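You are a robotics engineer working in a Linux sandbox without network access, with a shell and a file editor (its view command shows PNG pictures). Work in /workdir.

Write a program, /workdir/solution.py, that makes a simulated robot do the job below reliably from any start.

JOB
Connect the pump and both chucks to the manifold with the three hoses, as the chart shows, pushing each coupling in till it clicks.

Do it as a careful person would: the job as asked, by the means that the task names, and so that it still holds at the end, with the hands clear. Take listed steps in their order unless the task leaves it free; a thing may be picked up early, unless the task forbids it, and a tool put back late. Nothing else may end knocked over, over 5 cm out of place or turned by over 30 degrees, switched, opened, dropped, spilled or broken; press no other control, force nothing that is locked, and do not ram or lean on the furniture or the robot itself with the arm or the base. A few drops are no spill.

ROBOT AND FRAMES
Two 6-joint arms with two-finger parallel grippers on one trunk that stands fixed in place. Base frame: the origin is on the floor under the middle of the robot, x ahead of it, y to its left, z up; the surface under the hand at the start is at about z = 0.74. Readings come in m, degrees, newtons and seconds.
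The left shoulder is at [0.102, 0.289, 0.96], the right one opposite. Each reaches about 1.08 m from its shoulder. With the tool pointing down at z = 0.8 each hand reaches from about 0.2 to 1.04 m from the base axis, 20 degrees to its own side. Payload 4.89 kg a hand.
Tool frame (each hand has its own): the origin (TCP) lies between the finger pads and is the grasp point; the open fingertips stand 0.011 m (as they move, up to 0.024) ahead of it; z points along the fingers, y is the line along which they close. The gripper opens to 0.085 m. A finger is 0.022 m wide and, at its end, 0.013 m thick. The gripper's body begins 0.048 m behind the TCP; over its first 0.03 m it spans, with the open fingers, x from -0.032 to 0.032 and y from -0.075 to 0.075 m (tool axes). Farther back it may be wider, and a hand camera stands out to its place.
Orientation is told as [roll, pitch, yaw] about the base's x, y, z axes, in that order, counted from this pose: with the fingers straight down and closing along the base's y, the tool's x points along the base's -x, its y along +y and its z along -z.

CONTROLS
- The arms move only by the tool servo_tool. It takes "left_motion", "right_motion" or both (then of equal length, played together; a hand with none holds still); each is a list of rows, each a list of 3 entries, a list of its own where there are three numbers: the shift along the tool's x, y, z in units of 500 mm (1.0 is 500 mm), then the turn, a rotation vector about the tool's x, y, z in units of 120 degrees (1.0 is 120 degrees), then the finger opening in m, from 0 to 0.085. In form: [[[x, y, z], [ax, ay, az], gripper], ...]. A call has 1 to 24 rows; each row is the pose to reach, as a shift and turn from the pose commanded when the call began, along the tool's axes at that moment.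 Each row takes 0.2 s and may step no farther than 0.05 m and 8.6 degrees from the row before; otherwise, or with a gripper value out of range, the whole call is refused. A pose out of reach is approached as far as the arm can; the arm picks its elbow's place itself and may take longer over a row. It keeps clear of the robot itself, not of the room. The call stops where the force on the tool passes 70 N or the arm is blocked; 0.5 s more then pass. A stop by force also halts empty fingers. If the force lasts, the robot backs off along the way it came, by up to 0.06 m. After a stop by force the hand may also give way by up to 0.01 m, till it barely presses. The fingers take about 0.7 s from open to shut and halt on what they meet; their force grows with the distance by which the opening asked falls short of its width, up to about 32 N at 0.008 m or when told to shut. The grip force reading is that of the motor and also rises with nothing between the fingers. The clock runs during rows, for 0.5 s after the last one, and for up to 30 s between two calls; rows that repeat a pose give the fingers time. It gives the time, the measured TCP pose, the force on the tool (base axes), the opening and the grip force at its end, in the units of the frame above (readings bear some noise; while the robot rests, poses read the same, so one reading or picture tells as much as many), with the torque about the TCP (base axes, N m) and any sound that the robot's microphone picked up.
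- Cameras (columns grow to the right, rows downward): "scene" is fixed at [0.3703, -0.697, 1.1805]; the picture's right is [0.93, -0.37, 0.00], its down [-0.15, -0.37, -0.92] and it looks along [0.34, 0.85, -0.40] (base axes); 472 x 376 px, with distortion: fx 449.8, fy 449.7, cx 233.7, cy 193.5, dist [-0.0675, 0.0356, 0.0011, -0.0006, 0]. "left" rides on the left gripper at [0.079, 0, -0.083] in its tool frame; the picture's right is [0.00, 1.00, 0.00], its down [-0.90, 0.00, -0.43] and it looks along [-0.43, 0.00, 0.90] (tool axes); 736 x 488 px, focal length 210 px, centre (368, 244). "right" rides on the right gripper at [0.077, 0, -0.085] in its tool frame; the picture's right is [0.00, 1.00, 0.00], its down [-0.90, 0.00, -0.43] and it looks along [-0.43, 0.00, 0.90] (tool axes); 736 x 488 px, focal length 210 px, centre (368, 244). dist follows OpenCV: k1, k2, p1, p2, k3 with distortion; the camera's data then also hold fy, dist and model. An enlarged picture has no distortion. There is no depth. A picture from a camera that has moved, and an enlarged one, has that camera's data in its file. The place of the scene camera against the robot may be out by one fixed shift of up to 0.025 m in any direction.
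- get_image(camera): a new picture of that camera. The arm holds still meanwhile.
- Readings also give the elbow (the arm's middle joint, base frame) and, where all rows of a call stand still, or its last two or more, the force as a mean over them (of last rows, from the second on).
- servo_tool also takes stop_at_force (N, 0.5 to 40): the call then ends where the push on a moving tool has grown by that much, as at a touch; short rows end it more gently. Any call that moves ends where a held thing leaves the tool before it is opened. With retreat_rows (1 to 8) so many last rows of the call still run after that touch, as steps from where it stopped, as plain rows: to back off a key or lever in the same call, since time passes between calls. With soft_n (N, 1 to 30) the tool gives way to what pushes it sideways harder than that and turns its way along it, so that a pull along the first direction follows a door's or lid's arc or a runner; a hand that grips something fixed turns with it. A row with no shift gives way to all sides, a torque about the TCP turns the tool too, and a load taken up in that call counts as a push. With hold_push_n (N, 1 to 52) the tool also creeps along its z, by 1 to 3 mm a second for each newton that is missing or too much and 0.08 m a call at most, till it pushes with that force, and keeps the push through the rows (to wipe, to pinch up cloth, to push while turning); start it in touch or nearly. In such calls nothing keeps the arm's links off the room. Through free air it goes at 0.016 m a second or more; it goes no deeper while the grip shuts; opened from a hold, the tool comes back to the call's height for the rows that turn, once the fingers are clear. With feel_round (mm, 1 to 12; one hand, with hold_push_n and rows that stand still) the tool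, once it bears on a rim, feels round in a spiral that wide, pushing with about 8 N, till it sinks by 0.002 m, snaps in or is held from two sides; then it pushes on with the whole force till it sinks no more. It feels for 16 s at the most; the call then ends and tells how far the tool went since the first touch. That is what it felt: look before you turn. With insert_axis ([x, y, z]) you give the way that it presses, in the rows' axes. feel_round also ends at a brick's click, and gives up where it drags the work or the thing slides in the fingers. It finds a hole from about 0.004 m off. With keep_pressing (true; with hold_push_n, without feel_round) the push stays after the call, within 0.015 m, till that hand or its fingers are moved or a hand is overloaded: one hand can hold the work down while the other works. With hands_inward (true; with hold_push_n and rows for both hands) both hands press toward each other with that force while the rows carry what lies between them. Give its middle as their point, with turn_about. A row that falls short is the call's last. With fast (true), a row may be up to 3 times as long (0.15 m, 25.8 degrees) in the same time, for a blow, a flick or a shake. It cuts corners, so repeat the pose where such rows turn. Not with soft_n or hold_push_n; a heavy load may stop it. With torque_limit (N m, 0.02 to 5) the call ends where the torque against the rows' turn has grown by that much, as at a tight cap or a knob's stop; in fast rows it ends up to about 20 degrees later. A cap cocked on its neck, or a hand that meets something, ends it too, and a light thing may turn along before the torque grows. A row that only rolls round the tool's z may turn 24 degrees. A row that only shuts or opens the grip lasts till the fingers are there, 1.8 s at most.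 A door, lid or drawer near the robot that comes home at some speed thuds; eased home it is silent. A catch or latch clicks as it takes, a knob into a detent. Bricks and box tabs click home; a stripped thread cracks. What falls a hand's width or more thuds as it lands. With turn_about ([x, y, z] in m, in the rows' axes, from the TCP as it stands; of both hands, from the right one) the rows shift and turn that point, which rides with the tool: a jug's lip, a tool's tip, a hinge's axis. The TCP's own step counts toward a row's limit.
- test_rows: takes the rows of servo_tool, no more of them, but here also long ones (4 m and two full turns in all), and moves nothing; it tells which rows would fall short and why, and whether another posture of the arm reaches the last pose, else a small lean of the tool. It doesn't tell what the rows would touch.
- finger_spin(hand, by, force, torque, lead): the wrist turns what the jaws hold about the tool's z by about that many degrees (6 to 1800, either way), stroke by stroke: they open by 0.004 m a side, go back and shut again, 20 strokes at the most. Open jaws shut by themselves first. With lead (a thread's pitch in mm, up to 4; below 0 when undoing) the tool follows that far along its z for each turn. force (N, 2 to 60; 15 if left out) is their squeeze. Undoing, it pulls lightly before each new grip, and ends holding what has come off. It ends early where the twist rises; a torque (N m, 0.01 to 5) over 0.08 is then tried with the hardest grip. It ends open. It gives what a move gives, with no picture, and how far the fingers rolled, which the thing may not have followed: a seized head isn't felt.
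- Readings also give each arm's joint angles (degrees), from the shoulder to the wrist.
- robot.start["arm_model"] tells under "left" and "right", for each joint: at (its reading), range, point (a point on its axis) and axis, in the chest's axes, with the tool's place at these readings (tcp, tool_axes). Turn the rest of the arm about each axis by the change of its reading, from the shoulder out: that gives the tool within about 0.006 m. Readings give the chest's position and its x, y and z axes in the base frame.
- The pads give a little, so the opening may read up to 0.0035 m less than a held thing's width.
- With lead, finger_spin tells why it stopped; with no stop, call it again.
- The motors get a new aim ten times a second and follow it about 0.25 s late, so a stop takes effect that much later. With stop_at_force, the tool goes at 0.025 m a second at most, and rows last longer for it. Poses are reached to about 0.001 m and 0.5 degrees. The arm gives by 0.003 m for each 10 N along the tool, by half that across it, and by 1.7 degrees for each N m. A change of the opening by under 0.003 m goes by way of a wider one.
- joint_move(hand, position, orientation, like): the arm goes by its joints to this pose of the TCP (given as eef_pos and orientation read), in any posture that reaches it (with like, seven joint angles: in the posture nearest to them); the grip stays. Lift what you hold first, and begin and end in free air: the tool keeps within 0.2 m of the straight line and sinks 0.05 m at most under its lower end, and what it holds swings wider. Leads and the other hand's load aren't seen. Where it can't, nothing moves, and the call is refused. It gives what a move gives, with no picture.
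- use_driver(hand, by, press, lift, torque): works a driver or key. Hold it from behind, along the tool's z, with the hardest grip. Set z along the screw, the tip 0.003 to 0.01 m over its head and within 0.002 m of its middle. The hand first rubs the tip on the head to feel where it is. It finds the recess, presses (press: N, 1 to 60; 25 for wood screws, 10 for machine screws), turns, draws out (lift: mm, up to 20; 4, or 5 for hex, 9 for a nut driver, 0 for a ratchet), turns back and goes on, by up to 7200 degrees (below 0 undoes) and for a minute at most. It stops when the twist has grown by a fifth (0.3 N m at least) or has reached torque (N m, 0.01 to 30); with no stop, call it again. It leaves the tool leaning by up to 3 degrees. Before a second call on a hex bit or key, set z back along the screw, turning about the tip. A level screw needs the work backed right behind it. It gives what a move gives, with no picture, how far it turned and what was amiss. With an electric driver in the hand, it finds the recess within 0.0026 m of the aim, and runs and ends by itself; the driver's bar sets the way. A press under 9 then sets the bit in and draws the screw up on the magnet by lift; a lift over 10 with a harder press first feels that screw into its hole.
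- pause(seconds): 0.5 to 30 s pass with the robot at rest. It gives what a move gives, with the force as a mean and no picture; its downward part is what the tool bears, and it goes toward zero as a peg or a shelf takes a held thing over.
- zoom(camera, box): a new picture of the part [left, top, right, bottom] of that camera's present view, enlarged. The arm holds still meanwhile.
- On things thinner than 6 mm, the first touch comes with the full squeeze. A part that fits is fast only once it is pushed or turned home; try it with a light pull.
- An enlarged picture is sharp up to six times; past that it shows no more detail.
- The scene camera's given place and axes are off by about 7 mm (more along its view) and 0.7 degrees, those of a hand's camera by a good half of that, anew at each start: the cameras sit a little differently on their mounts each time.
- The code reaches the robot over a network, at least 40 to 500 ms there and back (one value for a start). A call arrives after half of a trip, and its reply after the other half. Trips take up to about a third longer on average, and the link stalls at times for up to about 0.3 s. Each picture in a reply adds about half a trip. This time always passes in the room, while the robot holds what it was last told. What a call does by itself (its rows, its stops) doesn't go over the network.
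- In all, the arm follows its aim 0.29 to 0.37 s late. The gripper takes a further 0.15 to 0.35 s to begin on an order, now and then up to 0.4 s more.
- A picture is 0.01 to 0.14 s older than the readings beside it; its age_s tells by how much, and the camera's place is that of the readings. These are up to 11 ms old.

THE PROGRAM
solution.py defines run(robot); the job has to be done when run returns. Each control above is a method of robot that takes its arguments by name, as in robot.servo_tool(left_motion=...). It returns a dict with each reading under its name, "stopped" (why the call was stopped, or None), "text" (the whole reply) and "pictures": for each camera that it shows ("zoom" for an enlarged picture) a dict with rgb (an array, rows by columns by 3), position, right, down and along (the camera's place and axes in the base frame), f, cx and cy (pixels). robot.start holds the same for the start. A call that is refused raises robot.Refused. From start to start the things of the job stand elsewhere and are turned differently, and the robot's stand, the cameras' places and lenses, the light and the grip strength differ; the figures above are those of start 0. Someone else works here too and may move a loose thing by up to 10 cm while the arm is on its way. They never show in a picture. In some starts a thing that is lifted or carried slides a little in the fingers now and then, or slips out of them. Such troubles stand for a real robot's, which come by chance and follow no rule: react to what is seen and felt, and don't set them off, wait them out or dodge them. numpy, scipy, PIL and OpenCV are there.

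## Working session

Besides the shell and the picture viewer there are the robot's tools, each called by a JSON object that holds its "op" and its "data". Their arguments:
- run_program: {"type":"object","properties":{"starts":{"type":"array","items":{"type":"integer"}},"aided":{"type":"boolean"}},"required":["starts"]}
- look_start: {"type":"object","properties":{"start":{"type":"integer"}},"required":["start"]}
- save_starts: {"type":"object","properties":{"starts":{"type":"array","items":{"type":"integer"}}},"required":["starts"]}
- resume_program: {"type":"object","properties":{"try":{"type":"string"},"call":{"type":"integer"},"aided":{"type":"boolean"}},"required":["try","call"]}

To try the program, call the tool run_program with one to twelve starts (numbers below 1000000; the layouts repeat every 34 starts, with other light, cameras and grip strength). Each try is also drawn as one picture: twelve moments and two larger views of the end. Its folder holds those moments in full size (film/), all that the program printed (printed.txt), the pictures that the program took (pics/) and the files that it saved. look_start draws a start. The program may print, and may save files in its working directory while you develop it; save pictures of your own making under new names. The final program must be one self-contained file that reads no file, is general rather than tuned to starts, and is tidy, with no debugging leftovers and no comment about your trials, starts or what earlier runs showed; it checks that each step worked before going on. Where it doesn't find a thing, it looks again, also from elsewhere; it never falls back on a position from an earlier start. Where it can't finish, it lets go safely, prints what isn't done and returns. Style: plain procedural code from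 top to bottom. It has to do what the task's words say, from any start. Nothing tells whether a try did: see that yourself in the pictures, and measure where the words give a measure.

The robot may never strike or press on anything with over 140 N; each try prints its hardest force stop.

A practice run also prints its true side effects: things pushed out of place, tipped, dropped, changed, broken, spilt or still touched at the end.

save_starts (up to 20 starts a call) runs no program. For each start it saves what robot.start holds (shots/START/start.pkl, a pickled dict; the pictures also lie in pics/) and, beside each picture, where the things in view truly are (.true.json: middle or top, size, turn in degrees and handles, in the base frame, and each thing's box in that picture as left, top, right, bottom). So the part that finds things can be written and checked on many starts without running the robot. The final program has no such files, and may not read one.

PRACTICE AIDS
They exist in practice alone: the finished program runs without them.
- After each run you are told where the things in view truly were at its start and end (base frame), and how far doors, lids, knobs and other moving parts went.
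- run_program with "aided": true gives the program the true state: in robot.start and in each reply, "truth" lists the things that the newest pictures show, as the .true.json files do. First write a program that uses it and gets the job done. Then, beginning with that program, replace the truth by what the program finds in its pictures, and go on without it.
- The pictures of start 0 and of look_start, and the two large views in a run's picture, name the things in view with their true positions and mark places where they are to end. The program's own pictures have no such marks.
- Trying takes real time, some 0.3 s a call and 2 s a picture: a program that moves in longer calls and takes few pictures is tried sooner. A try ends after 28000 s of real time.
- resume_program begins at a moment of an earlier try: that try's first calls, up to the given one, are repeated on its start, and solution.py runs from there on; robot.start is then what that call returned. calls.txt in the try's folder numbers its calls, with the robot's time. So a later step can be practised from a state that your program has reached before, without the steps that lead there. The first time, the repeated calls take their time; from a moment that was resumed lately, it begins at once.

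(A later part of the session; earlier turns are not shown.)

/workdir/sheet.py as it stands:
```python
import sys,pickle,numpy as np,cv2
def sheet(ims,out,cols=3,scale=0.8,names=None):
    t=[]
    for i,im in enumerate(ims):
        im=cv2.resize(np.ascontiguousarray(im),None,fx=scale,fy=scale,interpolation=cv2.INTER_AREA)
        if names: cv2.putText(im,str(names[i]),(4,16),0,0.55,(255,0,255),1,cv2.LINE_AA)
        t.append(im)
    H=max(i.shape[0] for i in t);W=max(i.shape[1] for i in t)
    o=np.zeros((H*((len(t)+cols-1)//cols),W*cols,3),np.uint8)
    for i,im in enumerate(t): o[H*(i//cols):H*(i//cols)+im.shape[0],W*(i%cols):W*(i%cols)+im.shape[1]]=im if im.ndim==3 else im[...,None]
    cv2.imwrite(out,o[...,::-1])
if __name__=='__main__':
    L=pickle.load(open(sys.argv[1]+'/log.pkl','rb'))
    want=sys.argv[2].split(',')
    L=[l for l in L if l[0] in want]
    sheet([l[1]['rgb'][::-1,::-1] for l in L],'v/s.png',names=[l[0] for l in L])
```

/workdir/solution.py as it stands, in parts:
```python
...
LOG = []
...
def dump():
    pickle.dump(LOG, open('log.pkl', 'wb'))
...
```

View /workdir/v/s.png

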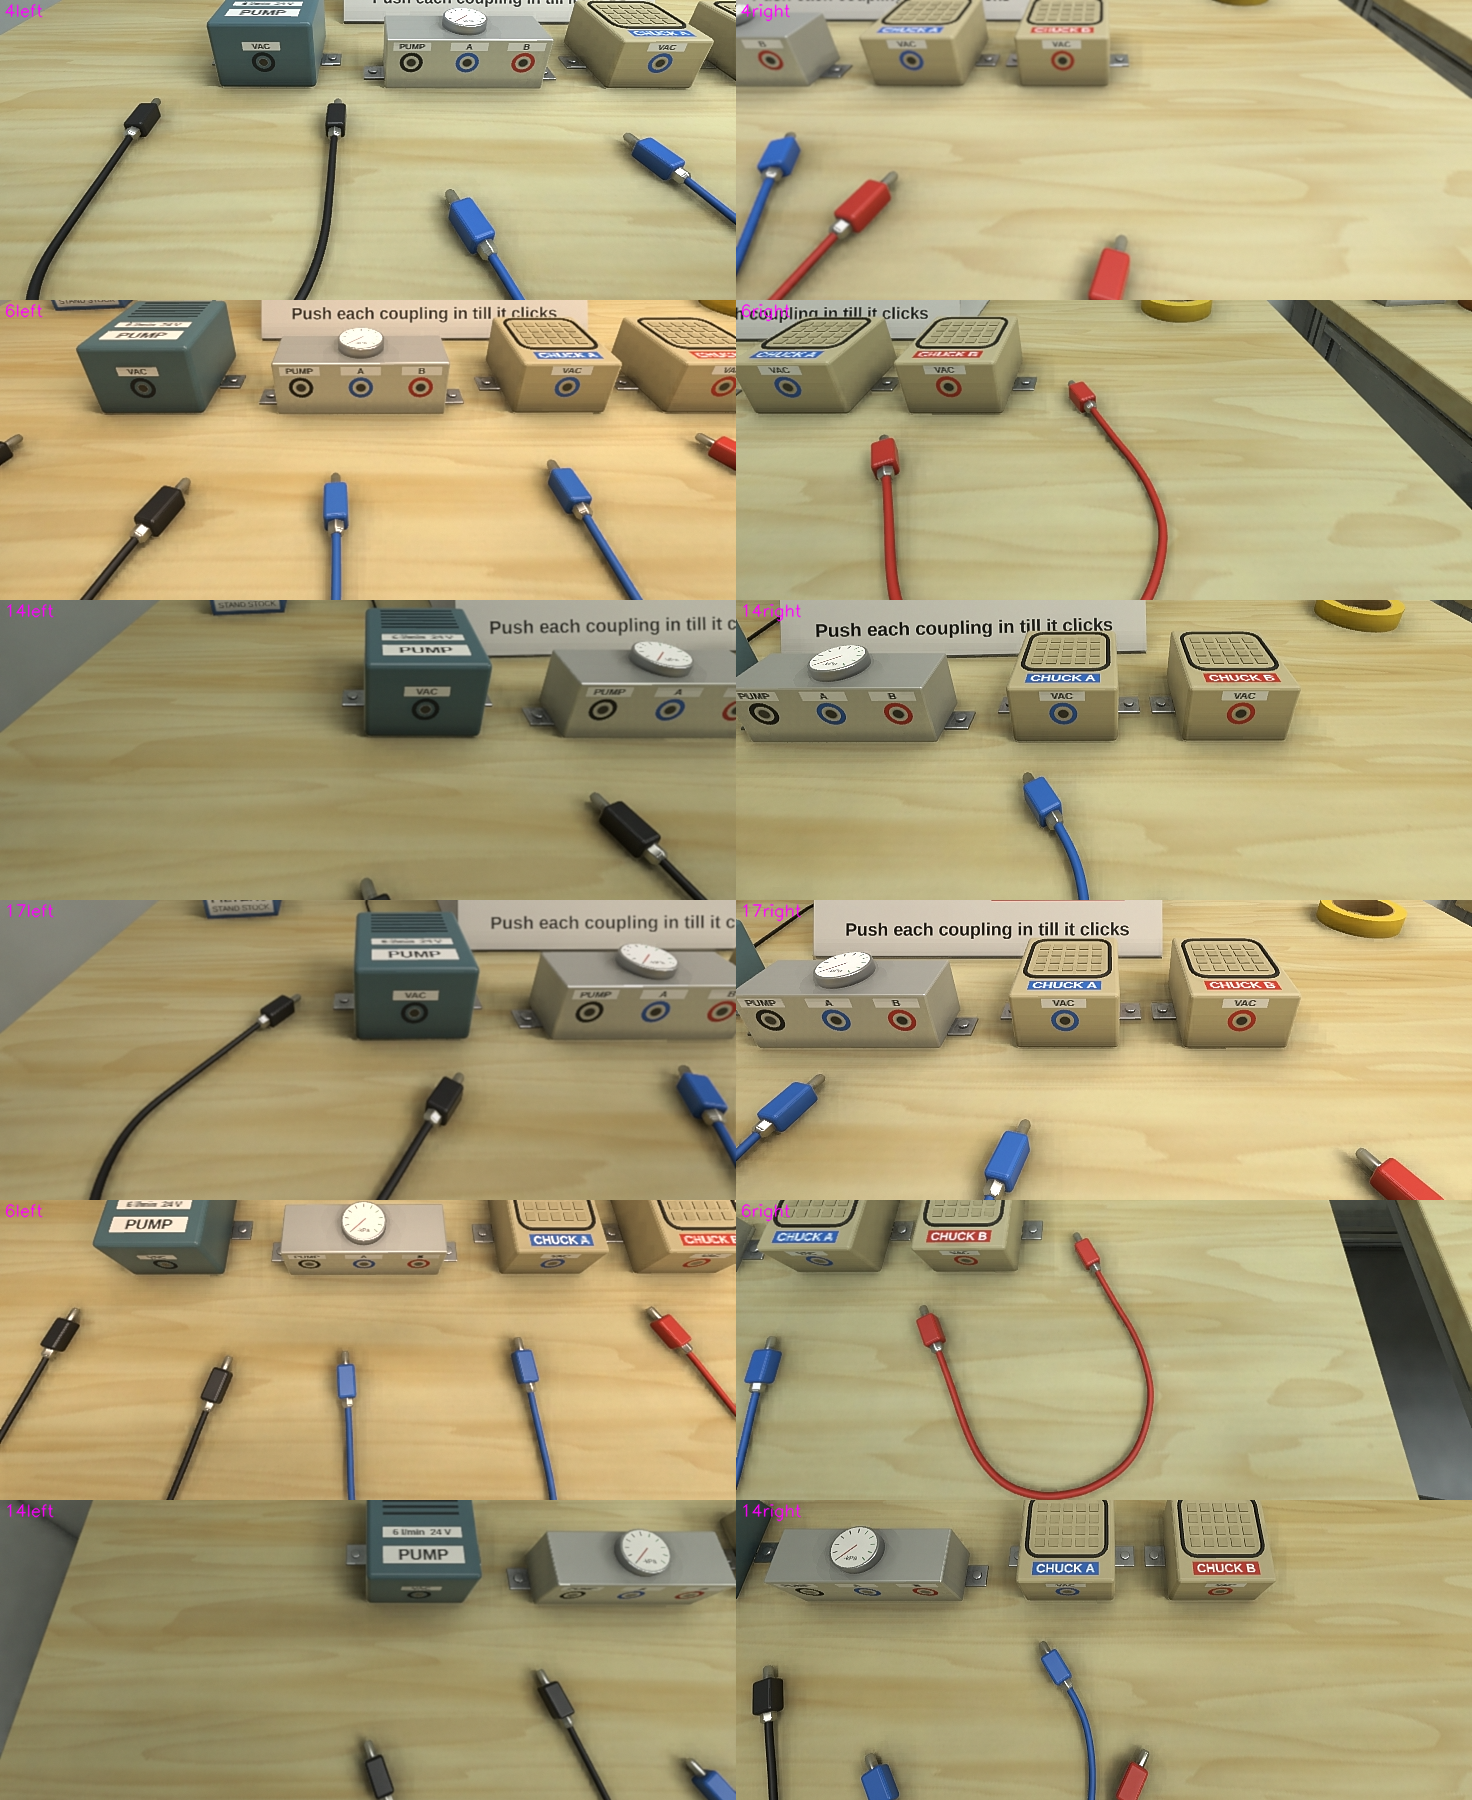

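View /workdir/v/scenes1.png

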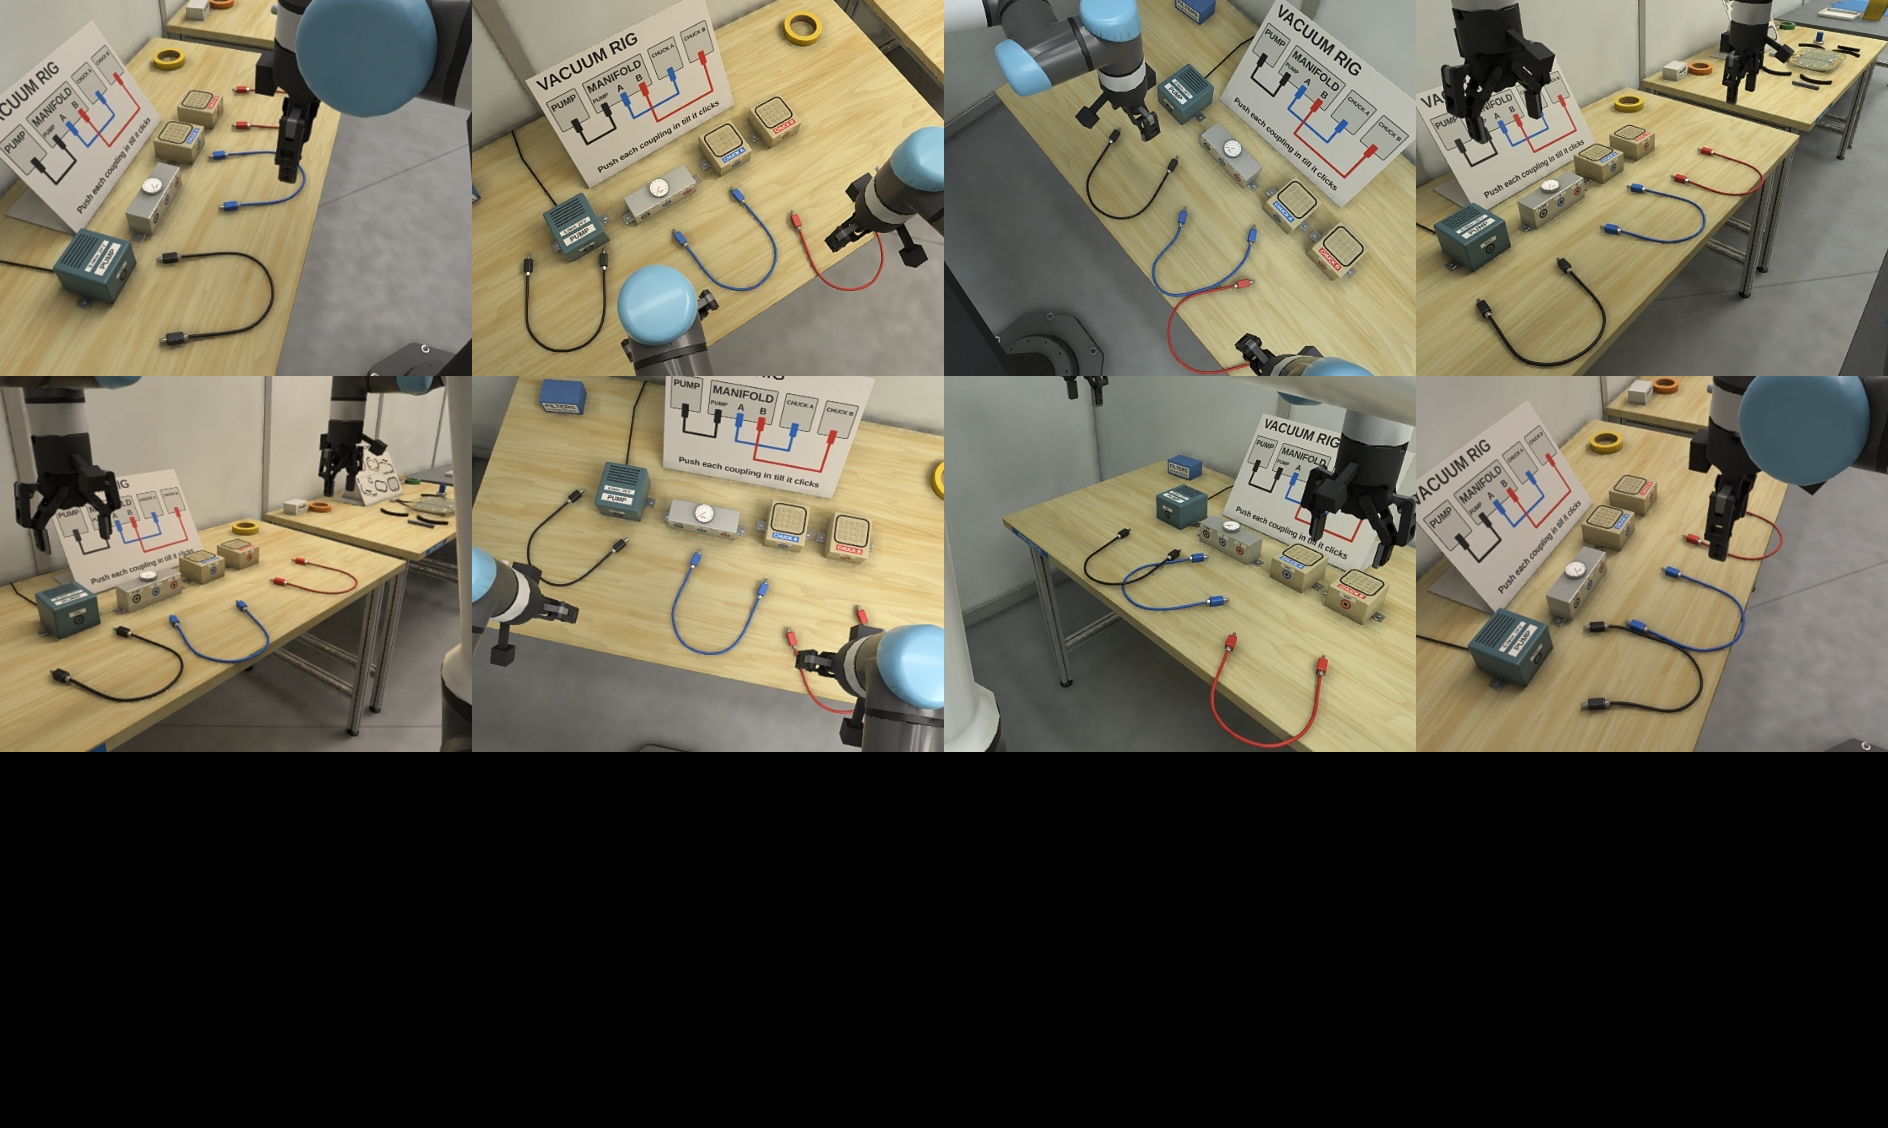

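```bash
mkdir -p /workdir/src; cd /workdir; cat > src/a_head.py <<'EOF'
"""Connects the pump and both chucks to the manifold with the three hoses.

The chart joins the two ports that are ringed in a hose's colour: black from the pump to the
manifold's PUMP port, blue from A to chuck A, red from B to chuck B.
"""
import itertools
from types import SimpleNamespace

import cv2
import numpy as np
from scipy import ndimage
from scipy.optimize import least_squares
from scipy.spatial.transform import Rotation

HANDS = ("left", "right")
COLOURS = ("black", "blue", "red")
PORTS = (("pump", "black"), ("manifold PUMP", "black"), ("manifold A", "blue"),
         ("manifold B", "red"), ("chuck A", "blue"), ("chuck B", "red"))
UP = np.array([0.0, 0.0, 1.0])
FINGERS_DOWN = np.diag([-1.0, 1.0, -1.0])

# Sizes of the things, in metres.
TABLE_Z = 0.74
PORT_HEIGHT = 0.025
HOLE_RADIUS, RING_INNER, RING_OUTER = 0.0044, 0.0078, 0.0117
EOF
cat > src/b_cam.py <<'EOF'


# ---------------------------------------------------------------- geometry and cameras

def heading(yaw):
    return np.array([np.cos(np.radians(yaw)), np.sin(np.radians(yaw)), 0.0])


def yaw_of(direction):
    return float(np.degrees(np.arctan2(direction[1], direction[0])))


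def wrap(angle):
    return (angle + 180.0) % 360.0 - 180.0


def tool_axes(yaw, tilt):
    """The tool's axes with the fingers leaning by tilt towards the heading yaw."""
    return Rotation.from_euler("xyz", [0.0, -tilt, yaw], degrees=True).as_matrix() @ FINGERS_DOWN


def make_view(picture, mount=np.zeros(6)):
    """A picture with its camera's pose, corrected by the mount's shift and turn (camera axes)."""
    axes = np.column_stack([picture["right"], picture["down"], picture["along"]])
    return SimpleNamespace(rgb=picture["rgb"], picture=picture, f=picture["f"],
                           centre=np.array([picture["cx"], picture["cy"]]) - 0.5,
                           position=np.asarray(picture["position"]) + axes @ mount[:3],
                           axes=axes @ Rotation.from_rotvec(mount[3:]).as_matrix())


def project(view, points):
    local = (np.asarray(points) - view.position) @ view.axes
    return view.centre + view.f * local[..., :2] / np.maximum(local[..., 2:], 1e-4)


def on_plane(view, pixels, point, normal):
    """Where the rays through these pixels meet a plane."""
    flat = (np.asarray(pixels, float) - view.centre) / view.f
    rays = np.concatenate([flat, np.ones(flat.shape[:-1] + (1,))], -1) @ view.axes.T
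    return view.position + rays * (((point - view.position) @ normal) / (rays @ normal))[..., None]


def sample(view, points, image=None):
    """The picture's values at a grid of points in space, and which of them it shows."""
    image = view.rgb if image is None else image
    pixels = project(view, points).astype(np.float32)
    limit = np.array(image.shape[1::-1]) - 1
    values = cv2.remap(image.astype(np.float32), pixels[..., 0], pixels[..., 1], cv2.INTER_LINEAR,
                       borderMode=cv2.BORDER_REPLICATE)
    return values, ((pixels >= 0) & (pixels <= limit)).all(-1)


def grid(origin, across, down, columns, rows):
    return origin + np.asarray(columns)[None, :, None] * across + np.asarray(rows)[:, None, None] * down
EOF
cat > src/c_ports.py <<'EOF'


# ---------------------------------------------------------------- seeing the ports

def ring_template(step):
    span = np.arange(-round(0.0145 / step), round(0.0145 / step) + 1) * step
    radius = np.hypot(*np.meshgrid(span, span))
    dark = (radius < HOLE_RADIUS) | ((radius > RING_INNER) & (radius < RING_OUTER))
    template = cv2.GaussianBlur(1.0 - dark.astype(np.float32), (0, 0), 0.001 / step)
    return template - cv2.GaussianBlur(template, (0, 0), 0.004 / step)


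def ring_match(view, points, step):
    """How much the picture looks like a port at each point of a grid on an upright plane."""
    rgb, shown = sample(view, points)
    shade = np.log(rgb.min(-1) + 8.0)
    shade -= cv2.GaussianBlur(shade, (0, 0), 0.004 / step)
    template = ring_template(step)
    half = len(template) // 2
    score = np.zeros(shade.shape, np.float32)
    score[half:-half, half:-half] = cv2.matchTemplate(shade, template, cv2.TM_CCOEFF_NORMED)
    return score * (ndimage.minimum_filter(shown, 2 * half - 1) > 0)


def fit_ring(view, guess, inward, reach):
    """The middle and colour of the port near guess, on the upright plane through it, or None."""
    side = np.cross(UP, inward)
    span = np.arange(-(reach + 0.016), reach + 0.016, 0.0005)
    points = grid(guess, side, UP, span, span)
    score = ring_match(view, points, 0.0005)
    if score.max() < 0.45:
        return None
    middle = points[np.unravel_index(score.argmax(), score.shape)]
    radii = np.arange(0.002, 0.0140, 0.00025)
    turns = np.linspace(0, 2 * np.pi, 72, endpoint=False)
    spokes = np.cos(turns)[:, None] * side + np.sin(turns)[:, None] * UP
    waves = np.column_stack([np.cos(turns), np.sin(turns), np.cos(2 * turns), np.sin(2 * turns)])
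    for _ in range(6):
        rgb, _ = sample(view, middle + radii[None, :, None] * spokes[:, None, :])
        shade = np.log(rgb.mean(-1) + 20.0)
        shade -= shade.mean(1, keepdims=True)
        profile = np.median(shade, 0)
        slope = np.gradient(profile, radii)
        shifts = -((shade - profile) @ slope) / (slope @ slope)
        weights = np.ones(len(turns))
        for _ in range(4):
            terms = np.linalg.lstsq(waves * weights[:, None], shifts * weights, rcond=None)[0]
            weights = 1.0 / np.sqrt(1.0 + ((shifts - waves @ terms) / 0.00015) ** 2)
        middle = middle + terms[0] * side + terms[1] * UP
    band = np.median(rgb[:, (radii > 0.009) & (radii < 0.0105)], (0, 1)) + 8.0
    gap = np.median(rgb[:, (radii > 0.0055) & (radii < 0.0068)], (0, 1)) + 8.0
    tint = np.log(band / gap)
    colour = "red" if tint[0] - tint[1] > 0.3 else "blue" if tint[2] - tint[0] > 0.45 else "black"
    return SimpleNamespace(middle=middle, colour=colour, score=float(score.max()), tint=tint,
                           roundness=float(np.percentile(np.abs(shifts - waves @ terms), 85)))


def find_rings(view):
    """All ports that a picture shows on faces turned towards the robot."""
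    ahead, side = heading(0), heading(90)
    level = (TABLE_Z + PORT_HEIGHT) * UP
    peaks = []
    for x in np.arange(view.position[0] + 0.1, view.position[0] + 0.5, 0.012):
        points = grid(level + x * ahead, side, UP, view.position[1] + np.arange(-0.45, 0.45, 0.001),
                      np.arange(-0.022, 0.0225, 0.001))
        score = ring_match(view, points, 0.001)
        best = (score > 0.5) & (score == ndimage.maximum_filter(score, 15))
        peaks += zip(score[best], points[best])
    rings = []
    for _, point in sorted(peaks, key=lambda peak: -peak[0]):
        point = on_plane(view, project(view, point), level, UP)
        if all(np.linalg.norm(point - ring.middle) > 0.025 for ring in rings):
            ring = fit_ring(view, point, ahead, 0.003)
            if ring is not None:
                rings.append(ring)
    return rings
EOF
cat > dev.py <<'EOF'
import glob,pickle,numpy as np
from sheet import sheet
exec(''.join(open(f).read() for f in sorted(glob.glob('/workdir/src/[a-y]_*.py'))))
np.set_printoptions(precision=4,suppress=True,linewidth=200)
EOF
cat > t1.py <<'EOF'
from dev import *
import time
for n in (0,1,3,4,6,7,8,9,10,12,14,17):
    L={k:c for k,c,s in pickle.load(open(f'runs/005_start{n}/log.pkl','rb'))}
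    for h in HANDS:
        t=time.time();R=find_rings(make_view(L['front_'+h]))
        print(n,h[0],' | '.join(f'{r.colour[:3]} {r.middle[0]:.3f} {r.middle[1]:.3f} s{r.score:.2f} r{r.roundness*1e3:.2f} {r.tint[0]-r.tint[1]:.1f},{r.tint[2]-r.tint[0]:.1f}' for r in sorted(R,key=lambda r:-r.middle[1])))
print(time.time()-t)
EOF
python3 t1.py
```

```text
0 l bla 0.816 0.342 s0.83 r0.06 0.1,-0.1 | bla 0.814 0.198 s0.86 r0.05 0.0,-0.2 | blu 0.814 0.144 s0.82 r0.04 -0.3,0.8 | red 0.814 0.090 s0.89 r0.05 0.8,-0.9
0 r blu 0.831 -0.034 s0.83 r0.06 -0.5,1.1 | red 0.831 -0.184 s0.92 r0.08 0.9,-0.9
1 l bla 0.824 0.352 s0.88 r0.06 0.1,-0.1 | bla 0.825 0.202 s0.92 r0.06 0.0,-0.1 | blu 0.825 0.145 s0.87 r0.03 -0.3,0.8 | red 0.827 0.087 s0.94 r0.04 0.7,-0.8
1 r blu 0.825 -0.037 s0.78 r0.04 -0.4,1.0 | red 0.826 -0.186 s0.93 r0.05 0.8,-0.9
3 l bla 0.818 0.340 s0.85 r0.08 0.1,-0.2 | bla 0.819 0.196 s0.88 r0.06 0.1,-0.3 | blu 0.820 0.141 s0.80 r0.06 -0.4,0.9 | red 0.820 0.085 s0.92 r0.05 0.9,-1.0
3 r blu 0.833 -0.033 s0.71 r0.04 -0.4,1.0 | red 0.831 -0.184 s0.95 r0.05 0.8,-0.9
4 l bla 0.906 0.353 s0.87 r0.09 0.1,-0.1 | bla 0.904 0.203 s0.92 r0.08 -0.0,-0.1 | blu 0.904 0.146 s0.89 r0.07 -0.4,0.9 | red 0.903 0.090 s0.93 r0.07 0.8,-1.0 | blu 0.901 -0.048 s0.82 r0.08 -0.4,1.0
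4 r red 0.909 0.121 s0.92 r0.02 0.5,-0.6 | blu 0.909 -0.024 s0.73 r0.03 -0.2,0.7 | red 0.907 -0.179 s0.93 r0.03 0.6,-0.7
6 l bla 0.862 0.456 s0.88 r0.06 0.1,-0.2 | bla 0.862 0.310 s0.88 r0.05 0.1,-0.4 | blu 0.862 0.255 s0.76 r0.04 -0.3,0.8 | red 0.862 0.200 s0.91 r0.05 0.8,-1.0 | blu 0.864 0.063 s0.63 r0.05 -0.3,0.8
6 r blu 0.867 0.075 s0.82 r0.05 -0.4,1.0 | red 0.867 -0.075 s0.93 r0.04 0.8,-0.9
7 l bla 0.903 0.358 s0.90 r0.08 0.1,-0.1 | bla 0.903 0.203 s0.90 r0.09 0.0,-0.2 | blu 0.903 0.144 s0.84 r0.05 -0.4,0.9 | red 0.903 0.085 s0.91 r0.06 0.9,-1.0 | blu 0.904 -0.060 s0.77 r0.07 -0.4,0.9
7 r red 0.901 0.119 s0.92 r0.03 0.5,-0.7 | blu 0.902 -0.025 s0.71 r0.04 -0.2,0.7 | red 0.904 -0.179 s0.93 r0.06 0.6,-0.7
8 l bla 0.868 0.319 s0.92 r0.06 0.0,-0.1 | bla 0.868 0.166 s0.91 r0.04 0.0,-0.3 | blu 0.867 0.109 s0.78 r0.03 -0.2,0.6 | red 0.867 0.051 s0.94 r0.04 0.6,-0.8
8 r red 0.860 0.072 s0.93 r0.05 0.8,-1.1 | blu 0.860 -0.068 s0.69 r0.05 -0.4,1.0 | red 0.859 -0.217 s0.93 r0.06 0.8,-1.0
9 l bla 0.895 0.279 s0.82 r0.03 -0.0,-0.0 | bla 0.893 0.135 s0.88 r0.04 -0.0,-0.1 | blu 0.893 0.080 s0.82 r0.03 -0.2,0.5 | red 0.893 0.026 s0.90 r0.04 0.4,-0.5
9 r blu 0.903 0.085 s0.89 r0.05 -0.3,0.8 | red 0.903 0.029 s0.94 r0.06 0.8,-0.9 | blu 0.903 -0.110 s0.82 r0.06 -0.4,0.9 | red 0.903 -0.259 s0.93 r0.06 0.7,-0.8
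10 l bla 0.864 0.246 s0.87 r0.10 0.1,-0.1 | bla 0.864 0.096 s0.92 r0.06 0.0,-0.1 | blu 0.864 0.040 s0.87 r0.05 -0.4,0.9 | red 0.864 -0.017 s0.93 r0.06 0.8,-0.9
10 r bla 0.868 0.105 s0.91 r0.06 0.1,-0.2 | blu 0.868 0.048 s0.84 r0.04 -0.3,0.8 | red 0.868 -0.009 s0.93 r0.05 0.8,-0.9 | blu 0.868 -0.149 s0.74 r0.04 -0.3,0.9 | red 0.867 -0.299 s0.94 r0.04 0.8,-0.9
12 l bla 0.834 0.207 s0.91 r0.04 0.1,-0.1 | bla 0.834 0.058 s0.91 r0.04 0.0,-0.3 | blu 0.834 0.001 s0.77 r0.04 -0.2,0.6
12 r blu 0.831 0.021 s0.76 r0.04 -0.2,0.7 | red 0.831 -0.037 s0.93 r0.03 0.7,-0.8 | blu 0.831 -0.180 s0.67 r0.05 -0.3,0.9 | red 0.831 -0.333 s0.94 r0.04 0.7,-0.8
14 l bla 0.832 0.200 s0.91 r0.07 0.1,-0.1 | bla 0.832 0.048 s0.92 r0.04 0.0,-0.2 | blu 0.832 -0.009 s0.85 r0.04 -0.3,0.8
14 r bla 0.830 0.070 s0.89 r0.09 0.0,-0.2 | blu 0.831 0.014 s0.85 r0.07 -0.4,1.0 | red 0.831 -0.044 s0.92 r0.06 0.9,-1.1 | blu 0.831 -0.185 s0.81 r0.09 -0.5,1.1 | red 0.832 -0.337 s0.91 r0.06 0.9,-0.9
17 l bla 0.829 0.208 s0.90 r0.05 0.1,-0.1 | bla 0.828 0.059 s0.92 r0.05 0.0,-0.2 | blu 0.828 0.002 s0.80 r0.03 -0.2,0.7
17 r bla 0.827 0.064 s0.89 r0.09 0.0,-0.2 | blu 0.827 0.008 s0.85 r0.06 -0.4,1.0 | red 0.826 -0.049 s0.93 r0.06 0.9,-1.0 | blu 0.826 -0.187 s0.77 r0.08 -0.5,1.1 | red 0.825 -0.337 s0.91 r0.08 0.9,-0.9
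0.6909983158111572
```

```bash
cd /workdir; cat > src/m_move.py <<'EOF'


# ---------------------------------------------------------------- moving

def read(job, reply):
    """Keeps the readings of a reply."""
    for hand in HANDS:
        arm = job.arms[hand]
        turn = Rotation.from_euler("xyz", reply[hand + "_orientation"], degrees=True)
        arm.position, arm.axes = np.array(reply[hand + "_eef_pos"]), turn.as_matrix() @ FINGERS_DOWN
        arm.force = np.array(reply.get(hand + "_mean force", reply[hand + "_contact_force"]))
        arm.width = reply[hand + "_gripper_width"]
    return reply


def rows_through(arm, poses, step, turn=7.5):
    """Rows that lead the tool from its last aim through these (position, axes) poses."""
    start, start_axes = arm.aim
    rows, shift, spin = [], np.zeros(3), np.zeros(3)
    for position, axes in poses:
        to_shift = start_axes.T @ (position - start)
        to_spin = Rotation.from_matrix(start_axes.T @ axes).as_rotvec(degrees=True)
        count = int(max(1, np.ceil(np.linalg.norm(to_shift - shift) / step),
                        np.ceil(np.linalg.norm(to_spin - spin) / turn)))
        for part in np.arange(1, count + 1) / count:
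            rows.append((shift + part * (to_shift - shift), spin + part * (to_spin - spin)))
        shift, spin = to_shift, to_spin
    return [(start + start_axes @ shift, start_axes @ Rotation.from_rotvec(spin, degrees=True).as_matrix())
            for shift, spin in rows]


def as_motion(arm, rows):
    start, start_axes = arm.aim
    return [[(start_axes.T @ (position - start) / 0.5).tolist(),
             (Rotation.from_matrix(start_axes.T @ axes).as_rotvec(degrees=True) / 120.0).tolist(), arm.opening]
            for position, axes in rows]


def move(job, arm, *poses, step=0.04, rest=0, **options):
    """Moves one hand through the poses; returns the last reply."""
    rows = rows_through(arm, poses, step)
    rows += rows[-1:] * rest
    for first in range(0, len(rows), 24):
        part = rows[first:first + 24]
        reply = read(job, job.robot.servo_tool(**{arm.hand + "_motion": as_motion(arm, part)}, **options))
        arm.aim = part[-1]
        if reply["stopped"] or "hold_push_n" in options:
            arm.aim = (arm.position, arm.axes)
            break
    return reply


def look(job, arm, box):
    """An enlarged picture from a hand's camera."""
    return make_view(job.robot.zoom(camera=arm.hand, box=[int(edge) for edge in box])["pictures"]["zoom"], arm.mount)


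def pose_to_see(arm, target, yaw, tilt, distance, below=10.0):
    """The tool's pose from which its camera sees target that many degrees clear of the fingertips."""
    slant = np.radians(tilt + 25.5 - below)
    axes = tool_axes(yaw, tilt)
    return target - distance * (np.sin(slant) * heading(yaw) - np.cos(slant) * UP) - axes @ arm.camera, axes


def begin(robot):
    job = SimpleNamespace(robot=robot, arms={hand: SimpleNamespace(hand=hand) for hand in HANDS})
    read(job, robot.start)
    for arm, side in zip(job.arms.values(), (1.0, -1.0)):
        arm.side, arm.aim, arm.opening, arm.mount = side, (arm.position, arm.axes), 0.085, np.zeros(6)
        arm.camera = arm.axes.T @ (robot.start["pictures"][arm.hand]["position"] - arm.position)
    return job
EOF
cat > build.sh <<'EOF'
#!/bin/bash
cd /workdir; cat src/[a-y]_*.py "$@" > solution.py; python3 -m py_compile solution.py
EOF
chmod +x build.sh; cat > exp1.py <<'EOF'

import pickle
def run(robot):
    job=begin(robot); LOG=[]
    WIDE=[158,2,578,280]
    for arm in job.arms.values():
        move(job,arm,(np.array([0.55,0.42*arm.side,1.05]),tool_axes(0,10)))
    for arm in job.arms.values():
        move(job,arm,(np.array([0.68,0.08+0.2*arm.side,0.95]),tool_axes(0,35)),rest=1)
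        v=look(job,arm,WIDE); LOG.append((arm.hand,v.picture,(arm.position,arm.axes,arm.aim)))
        rings=find_rings(v)
        outer=max(rings,key=lambda r:r.middle[1]*arm.side).middle
        target=outer-arm.side*np.array([0,0.13,0])
        for yaw,tilt,d in ((0,12,0.24),(32,35,0.25),(0,52,0.22),(-32,35,0.25),(0,30,0.16)):
            r=move(job,arm,pose_to_see(arm,target,yaw,tilt,d),rest=1)
            if r['stopped']: print(r['stopped'])
            v=look(job,arm,WIDE); LOG.append((arm.hand,v.picture,(arm.position,arm.axes,arm.aim)))
        move(job,arm,(np.array([0.55,0.42*arm.side,1.05]),tool_axes(0,10)))
    pickle.dump(LOG,open('log.pkl','wb'))
EOF
./build.sh exp1.py
```

```text
(no output)
```

{"op": "run_program", "data": {"starts": [0,4,7,17]}}

```text
start 0: the program ran to its end; ended at 43 s after 28 calls; force stops 0; side effects: none; picture: runs/006_start0/film.png
truly, at the start (base frame, m): black hose middle [0.668, 0.409, 0.744]; black coupling middle [0.803, 0.481, 0.748], turned -96.0 degrees; black coupling middle [0.786, 0.312, 0.748], turned -96.0 degrees; blue hose middle [0.574, 0.173, 0.744]; blue coupling middle [0.725, 0.196, 0.748], turned -115.0 degrees; blue coupling middle [0.652, 0.042, 0.748], turned -115.0 degrees; red hose middle [0.544, -0.21, 0.744]; red coupling middle [0.615, -0.075, 0.748], turned -62.0 degrees; red coupling middle [0.696, -0.225, 0.748], turned -62.0 degrees
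truly, at the end (base frame, m): black hose middle [0.668, 0.409, 0.744]; black coupling middle [0.803, 0.481, 0.748], turned -96.0 degrees; black coupling middle [0.786, 0.312, 0.748], turned -96.0 degrees; blue hose middle [0.574, 0.173, 0.744]; blue coupling middle [0.725, 0.196, 0.748], turned -115.0 degrees; blue coupling middle [0.652, 0.042, 0.748], turned -115.0 degrees; red hose middle [0.544, -0.21, 0.744]; red coupling middle [0.615, -0.075, 0.748], turned -62.0 degrees; red coupling middle [0.696, -0.225, 0.748], turned -62.0 degrees

start 4: the program ran to its end; ended at 38 s after 28 calls; force stops 0; side effects: none; picture: runs/006_start4/film.png
truly, at the start (base frame, m): black hose middle [0.713, 0.359, 0.744]; black coupling middle [0.84, 0.445, 0.748], turned -90.0 degrees; black coupling middle [0.84, 0.275, 0.748], turned -90.0 degrees; blue hose middle [0.646, 0.059, 0.744]; blue coupling middle [0.736, 0.182, 0.748], turned -70.0 degrees; blue coupling middle [0.795, 0.022, 0.748], turned -70.0 degrees; red hose middle [0.607, -0.112, 0.744]; red coupling middle [0.753, -0.068, 0.748], turned -107.0 degrees; red coupling middle [0.703, -0.231, 0.748], turned -107.0 degrees
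truly, at the end (base frame, m): black hose middle [0.713, 0.359, 0.744]; black coupling middle [0.84, 0.445, 0.748], turned -90.0 degrees; black coupling middle [0.84, 0.275, 0.748], turned -90.0 degrees; blue hose middle [0.646, 0.059, 0.744]; blue coupling middle [0.736, 0.182, 0.748], turned -70.0 degrees; blue coupling middle [0.795, 0.022, 0.748], turned -70.0 degrees; red hose middle [0.607, -0.112, 0.744]; red coupling middle [0.753, -0.068, 0.748], turned -107.0 degrees; red coupling middle [0.703, -0.231, 0.748], turned -107.0 degrees

start 7: the program ran to its end; ended at 37 s after 28 calls; force stops 0; side effects: none; picture: runs/006_start7/film.png
truly, at the start (base frame, m): black hose middle [0.708, 0.38, 0.744]; black coupling middle [0.826, 0.477, 0.748], turned -84.0 degrees; black coupling middle [0.842, 0.307, 0.748], turned -84.0 degrees; blue hose middle [0.694, 0.074, 0.744]; blue coupling middle [0.813, 0.169, 0.748], turned -85.0 degrees; blue coupling middle [0.827, 0.0, 0.748], turned -85.0 degrees; red hose middle [0.618, -0.113, 0.744]; red coupling middle [0.77, -0.129, 0.748], turned -130.0 degrees; red coupling middle [0.661, -0.259, 0.748], turned -130.0 degrees
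truly, at the end (base frame, m): black hose middle [0.708, 0.38, 0.744]; black coupling middle [0.826, 0.477, 0.748], turned -84.0 degrees; black coupling middle [0.842, 0.307, 0.748], turned -84.0 degrees; blue hose middle [0.694, 0.074, 0.744]; blue coupling middle [0.813, 0.169, 0.748], turned -85.0 degrees; blue coupling middle [0.827, 0.0, 0.748], turned -85.0 degrees; red hose middle [0.618, -0.113, 0.744]; red coupling middle [0.77, -0.129, 0.748], turned -130.0 degrees; red coupling middle [0.661, -0.259, 0.748], turned -130.0 degrees

start 17: the program ran to its end; ended at 42 s after 28 calls; force stops 0; side effects: none; picture: runs/006_start17/film.png
truly, at the start (base frame, m): black hose middle [0.707, 0.332, 0.744]; black coupling middle [0.859, 0.326, 0.748], turned -126.0 degrees; black coupling middle [0.759, 0.189, 0.748], turned -126.0 degrees; blue hose middle [0.619, -0.046, 0.744]; blue coupling middle [0.762, 0.008, 0.748], turned -103.0 degrees; blue coupling middle [0.723, -0.157, 0.748], turned -103.0 degrees; red hose middle [0.553, -0.371, 0.744]; red coupling middle [0.625, -0.236, 0.748], turned -62.0 degrees; red coupling middle [0.705, -0.385, 0.748], turned -62.0 degrees
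truly, at the end (base frame, m): black hose middle [0.707, 0.332, 0.744]; black coupling middle [0.859, 0.326, 0.748], turned -126.0 degrees; black coupling middle [0.759, 0.189, 0.748], turned -126.0 degrees; blue hose middle [0.619, -0.046, 0.744]; blue coupling middle [0.762, 0.008, 0.748], turned -103.0 degrees; blue coupling middle [0.723, -0.157, 0.748], turned -103.0 degrees; red hose middle [0.553, -0.371, 0.744]; red coupling middle [0.625, -0.236, 0.748], turned -62.0 degrees; red coupling middle [0.705, -0.385, 0.748], turned -62.0 degrees
```

```bash
cd /workdir; cat > t2.py <<'EOF'
from dev import *
for n in (0,4,7,17):
    L=pickle.load(open(f'runs/006_start{n}/log.pkl','rb'))
    if n in(0,17): print(' aim err',np.array([np.r_[(s[0]-s[2][0])*1e3] for h,p,s in L]).round(1).tolist())
    for h in HANDS:
        pts=[];obs=[]
        for hh,p,s in L:
            if hh!=h: continue
            v=make_view(p)
            for r in find_rings(v):
                k=[i for i,(c,q) in enumerate(pts) if c==r.colour and np.linalg.norm(q-r.middle)<0.06]
                if not k: pts.append((r.colour,r.middle));k=[len(pts)-1]
                obs.append((k[0],p,project(v,r.middle)))
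        for usef in (0,1):
            def res(x):
                out=[]
                for k,p,uv in obs:
                    v=make_view(p,x[:6]); v.f*=1+x[6]
                    out+=list((project(v,x[7+3*k:10+3*k])-uv)/0.2)
                return np.r_[out,x[:3]/0.005,x[3:6]/0.01,x[6]/(0.02 if usef else 1e-6)]
            s=least_squares(res,np.r_[np.zeros(7),np.concatenate([q for c,q in pts])],x_scale=1e-3)
            sd=np.sqrt(np.diag(np.linalg.inv(s.jac.T@s.jac)))
            print(n,h,len(obs),'rms px %.2f'%(np.sqrt(np.mean(s.fun[:-7]**2))*0.2),'t',(s.x[:3]*1e3).round(1),'r',np.degrees(s.x[3:6]).round(2),'f %.4f'%s.x[6],'sd',(sd[:3]*1e3).round(2),(sd[7:10]*1e3).round(2))
            print('      ',' '.join(str((q*1e3).round(1)) for q in sorted(s.x[7:].reshape(-1,3),key=lambda q:-q[1])))
EOF
python3 t2.py
```

```text
 aim err [[-1.1, 0.6, 0.4], [-0.7, 0.0, 0.3], [-0.3, -0.1, 0.5], [0.3, 0.6, -0.1], [-0.1, 0.1, -0.2], [-0.3, 0.4, 1.2], [-0.6, -0.3, -0.2], [0.5, -0.9, -0.5], [0.1, -0.6, 1.0], [-0.4, 0.5, -0.7], [-0.4, 0.0, 0.7], [-0.3, 0.3, 1.6]]
0 left 25 rms px 0.14 t [ 6.8  7.4 -2.1] r [-0.32  0.04 -0.11] f 0.0000 sd [0.18 0.22 0.26] [0.17 0.18 0.23]
       [821.  349.3 772.2] [820.8 204.5 771.7] [820.8 149.5 771.5] [820.8  94.4 771.3] [ 21195.2 -44910.8 -19345.8]
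0 left 25 rms px 0.12 t [ 7.1  7.6 -2.4] r [-0.27 -0.04 -0.11] f 0.0054 sd [0.22 0.23 0.28] [0.18 0.23 0.23]
       [821.2 348.9 772.2] [820.9 204.6 771.9] [820.9 149.8 771.6] [820.9  94.8 771.4] [ 1426.5 -1371.    171.9]
0 right 20 rms px 7.40 t [ 6.8 -3.6 -3.9] r [ 0.95 -1.63  1.53] f -0.0000 sd [0.23 0.24 0.35] [0.18 0.22 0.24]
       [1951.1 2650.1 -289.1] [825.1 151.6 766.5] [823.7  99.5 766.4] [833.4 -33.2 756.5] [ 814.5 -188.3  762.3]
0 right 20 rms px 7.23 t [13.9 -7.4 -2.5] r [ 0.19 -3.35  1.74] f -0.0946 sd [0.29 0.27 0.35] [0.27 0.3  0.25]
       [820.7 164.  768.1] [819.8 108.5 767. ] [832.1 -30.  752.4] [704.1 -40.8 874.7] [ 806.8 -197.6  761.1]
4 left 24 rms px 0.17 t [-0.8 -0.3 -1.6] r [ 0.13 -0.02 -0.29] f -0.0000 sd [0.17 0.22 0.38] [0.17 0.24 0.24]
       [892.3 349.2 771.2] [891.8 203.6 771.2] [891.6 148.5 771.2] [891.3  93.4 771.2] [890.9 -41.4 771.4]
4 left 24 rms px 0.17 t [-0.9 -0.4 -1.6] r [ 0.13 -0.01 -0.29] f -0.0005 sd [0.2  0.22 0.41] [0.18 0.27 0.24]
       [892.2 349.2 771.2] [891.8 203.6 771.2] [891.5 148.4 771.2] [891.3  93.4 771.2] [890.8 -41.4 771.4]
4 right 20 rms px 4.27 t [-2.3 -1.1  9.3] r [ 0.08 -0.21 -0.92] f 0.0000 sd [0.16 0.22 0.38] [0.15 0.28 0.21]
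       [914.8 229.6 747.3] [885.2 143.9 772.1] [891.1  93.7 770.2] [891.5 -40.7 771.9] [ 892.3 -185.6  773.5]
4 right 20 rms px 4.27 t [-2.3 -1.1  9.3] r [ 0.08 -0.21 -0.92] f 0.0003 sd [0.2  0.22 0.42] [0.18 0.3  0.23]
       [914.8 229.5 747.3] [891.1  93.7 770.2] [799.5  70.6 826.2] [891.5 -40.7 771.9] [ 892.3 -185.6  773.5]
7 left 24 rms px 0.27 t [-0.2 -0.  13.6] r [ 0.18 -0.16 -0.19] f 0.0000 sd [0.16 0.19 0.31] [0.15 0.22 0.21]
       [891.4 349.3 771.3] [891.9 204.3 771.7] [892.  149.4 771.9] [892.2  94.4 772.1] [892.8 -40.8 772. ]
7 left 24 rms px 0.27 t [-0.2 -0.  13.5] r [ 0.18 -0.17 -0.19] f 0.0003 sd [0.19 0.19 0.34] [0.17 0.24 0.21]
       [891.4 349.3 771.3] [891.9 204.3 771.7] [892.  149.4 771.9] [892.2  94.4 772.1] [892.9 -40.8 772. ]
7 right 20 rms px 4.35 t [-0.2 -0.   7.3] r [ 0.02 -0.83 -0.73] f 0.0000 sd [0.18 0.23 0.42] [0.16 0.26 0.22]
       [915.9 231.  745.5] [967.  214.  718.7] [890.2  93.2 770. ] [891.3 -41.3 771.9] [ 892.5 -186.6  773.9]
7 right 20 rms px 4.35 t [-0.2  0.   7.3] r [ 0.02 -0.81 -0.73] f 0.0011 sd [0.21 0.23 0.43] [0.2  0.3  0.22]
       [915.9 230.8 745.6] [890.3  93.2 770. ] [796.2  67.9 828.4] [891.3 -41.4 771.9] [ 892.6 -186.5  773.9]
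 aim err [[-1.8, -1.6, 0.7], [1.2, 0.1, -1.5], [0.5, 0.7, 0.8], [0.2, -1.1, -0.3], [-0.5, 0.1, -1.1], [-1.5, 0.4, -1.9], [0.6, 2.1, -0.8], [1.2, -0.4, -0.4], [0.8, -1.3, 0.5], [-0.9, 0.8, -0.7], [-0.1, 0.6, -1.1], [0.4, -0.8, -1.2]]
17 left 23 rms px 0.11 t [-1.9  1.6  1.5] r [ 0.33 -0.04 -0.06] f 0.0000 sd [0.15 0.22 0.2 ] [0.12 0.12 0.19]
       [820.6 207.5 771.8] [820.6  62.5 771.9] [820.6   7.5 771.9] [820.7 -47.4 771.9] [ 1414.1 -1557.    189.7]
17 left 23 rms px 0.10 t [-1.7  1.7  1.2] r [ 0.35 -0.09 -0.06] f 0.0025 sd [0.23 0.23 0.36] [0.13 0.13 0.19]
       [820.7 207.5 771.8] [820.7  62.6 771.9] [820.6   7.6 771.9] [820.7 -47.4 771.9] [  60783.8 -139006.   -58124.2]
17 right 20 rms px 7.66 t [ 4.6 -6.   9.9] r [ 0.53  0.26 -0.41] f 0.0000 sd [0.2  0.26 0.28] [0.16 0.21 0.22]
       [822.2  62.9 757.3] [821.9   7.7 758. ] [819.2 -49.3 761.9] [ 830.4 -177.2  757.2] [ 821.3 -325.5  762.2]
17 right 20 rms px 7.64 t [ 6.9 -4.8  7.6] r [ 0.73 -0.2  -0.53] f 0.0288 sd [0.25 0.28 0.32] [0.21 0.22 0.22]
       [827.4  61.4 754.3] [825.9   6.2 756. ] [821.4 -50.6 761.4] [ 830.8 -177.1  758.3] [ 821.9 -323.7  763. ]/workdir/t2.py:22: RuntimeWarning: invalid value encountered in sqrt
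  sd=np.sqrt(np.diag(np.linalg.inv(s.jac.T@s.jac)))
```

```bash
cd /workdir; sed -i 's/PORT_HEIGHT = 0.025/PORT_HEIGHT = 0.032/' src/a_head.py; cat > t3.py <<'EOF'
from dev import *
for n in (0,):
    L=pickle.load(open(f'runs/006_start{n}/log.pkl','rb'))
    ims=[]
    for h,p,s in L[6:]:
        v=make_view(p); R=find_rings(v); im=p['rgb'].copy()
        print(h[0],' | '.join(f'{r.colour[:3]} {r.middle[0]:.3f} {r.middle[1]:.3f} s{r.score:.2f} r{r.roundness*1e3:.2f}' for r in sorted(R,key=lambda r:-r.middle[1])))
        for r in R: cv2.circle(im,tuple(int(a) for a in project(v,r.middle)),3,(0,255,0),-1)
        ims.append(im[::-1,::-1][:300])
    sheet(ims,'v/s.png',cols=2,scale=0.8)
EOF
python3 t3.py
```

```text
r blu 0.822 0.150 s0.85 r0.08 | red 0.822 0.095 s0.90 r0.07 | blu 0.822 -0.040 s0.78 r0.08 | red 0.821 -0.185 s0.89 r0.07
r red 0.822 0.095 s0.88 r0.08 | blu 0.851 -0.014 s0.51 r1.03 | blu 0.822 -0.040 s0.78 r0.10 | red 0.822 -0.185 s0.85 r0.08
r bla 0.822 0.206 s0.86 r0.12 | blu 0.822 0.151 s0.86 r0.11 | red 0.822 0.096 s0.90 r0.08 | blu 0.822 -0.040 s0.79 r0.08 | red 0.822 -0.185 s0.86 r0.06
r red 0.823 0.095 s0.90 r0.05 | blu 0.822 -0.041 s0.78 r0.06 | red 0.822 -0.186 s0.86 r0.06
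r red 0.821 0.094 s0.88 r0.06 | blu 0.821 -0.040 s0.78 r0.07 | red 0.821 -0.184 s0.87 r0.08
r blu 0.822 -0.041 s0.78 r0.07
```

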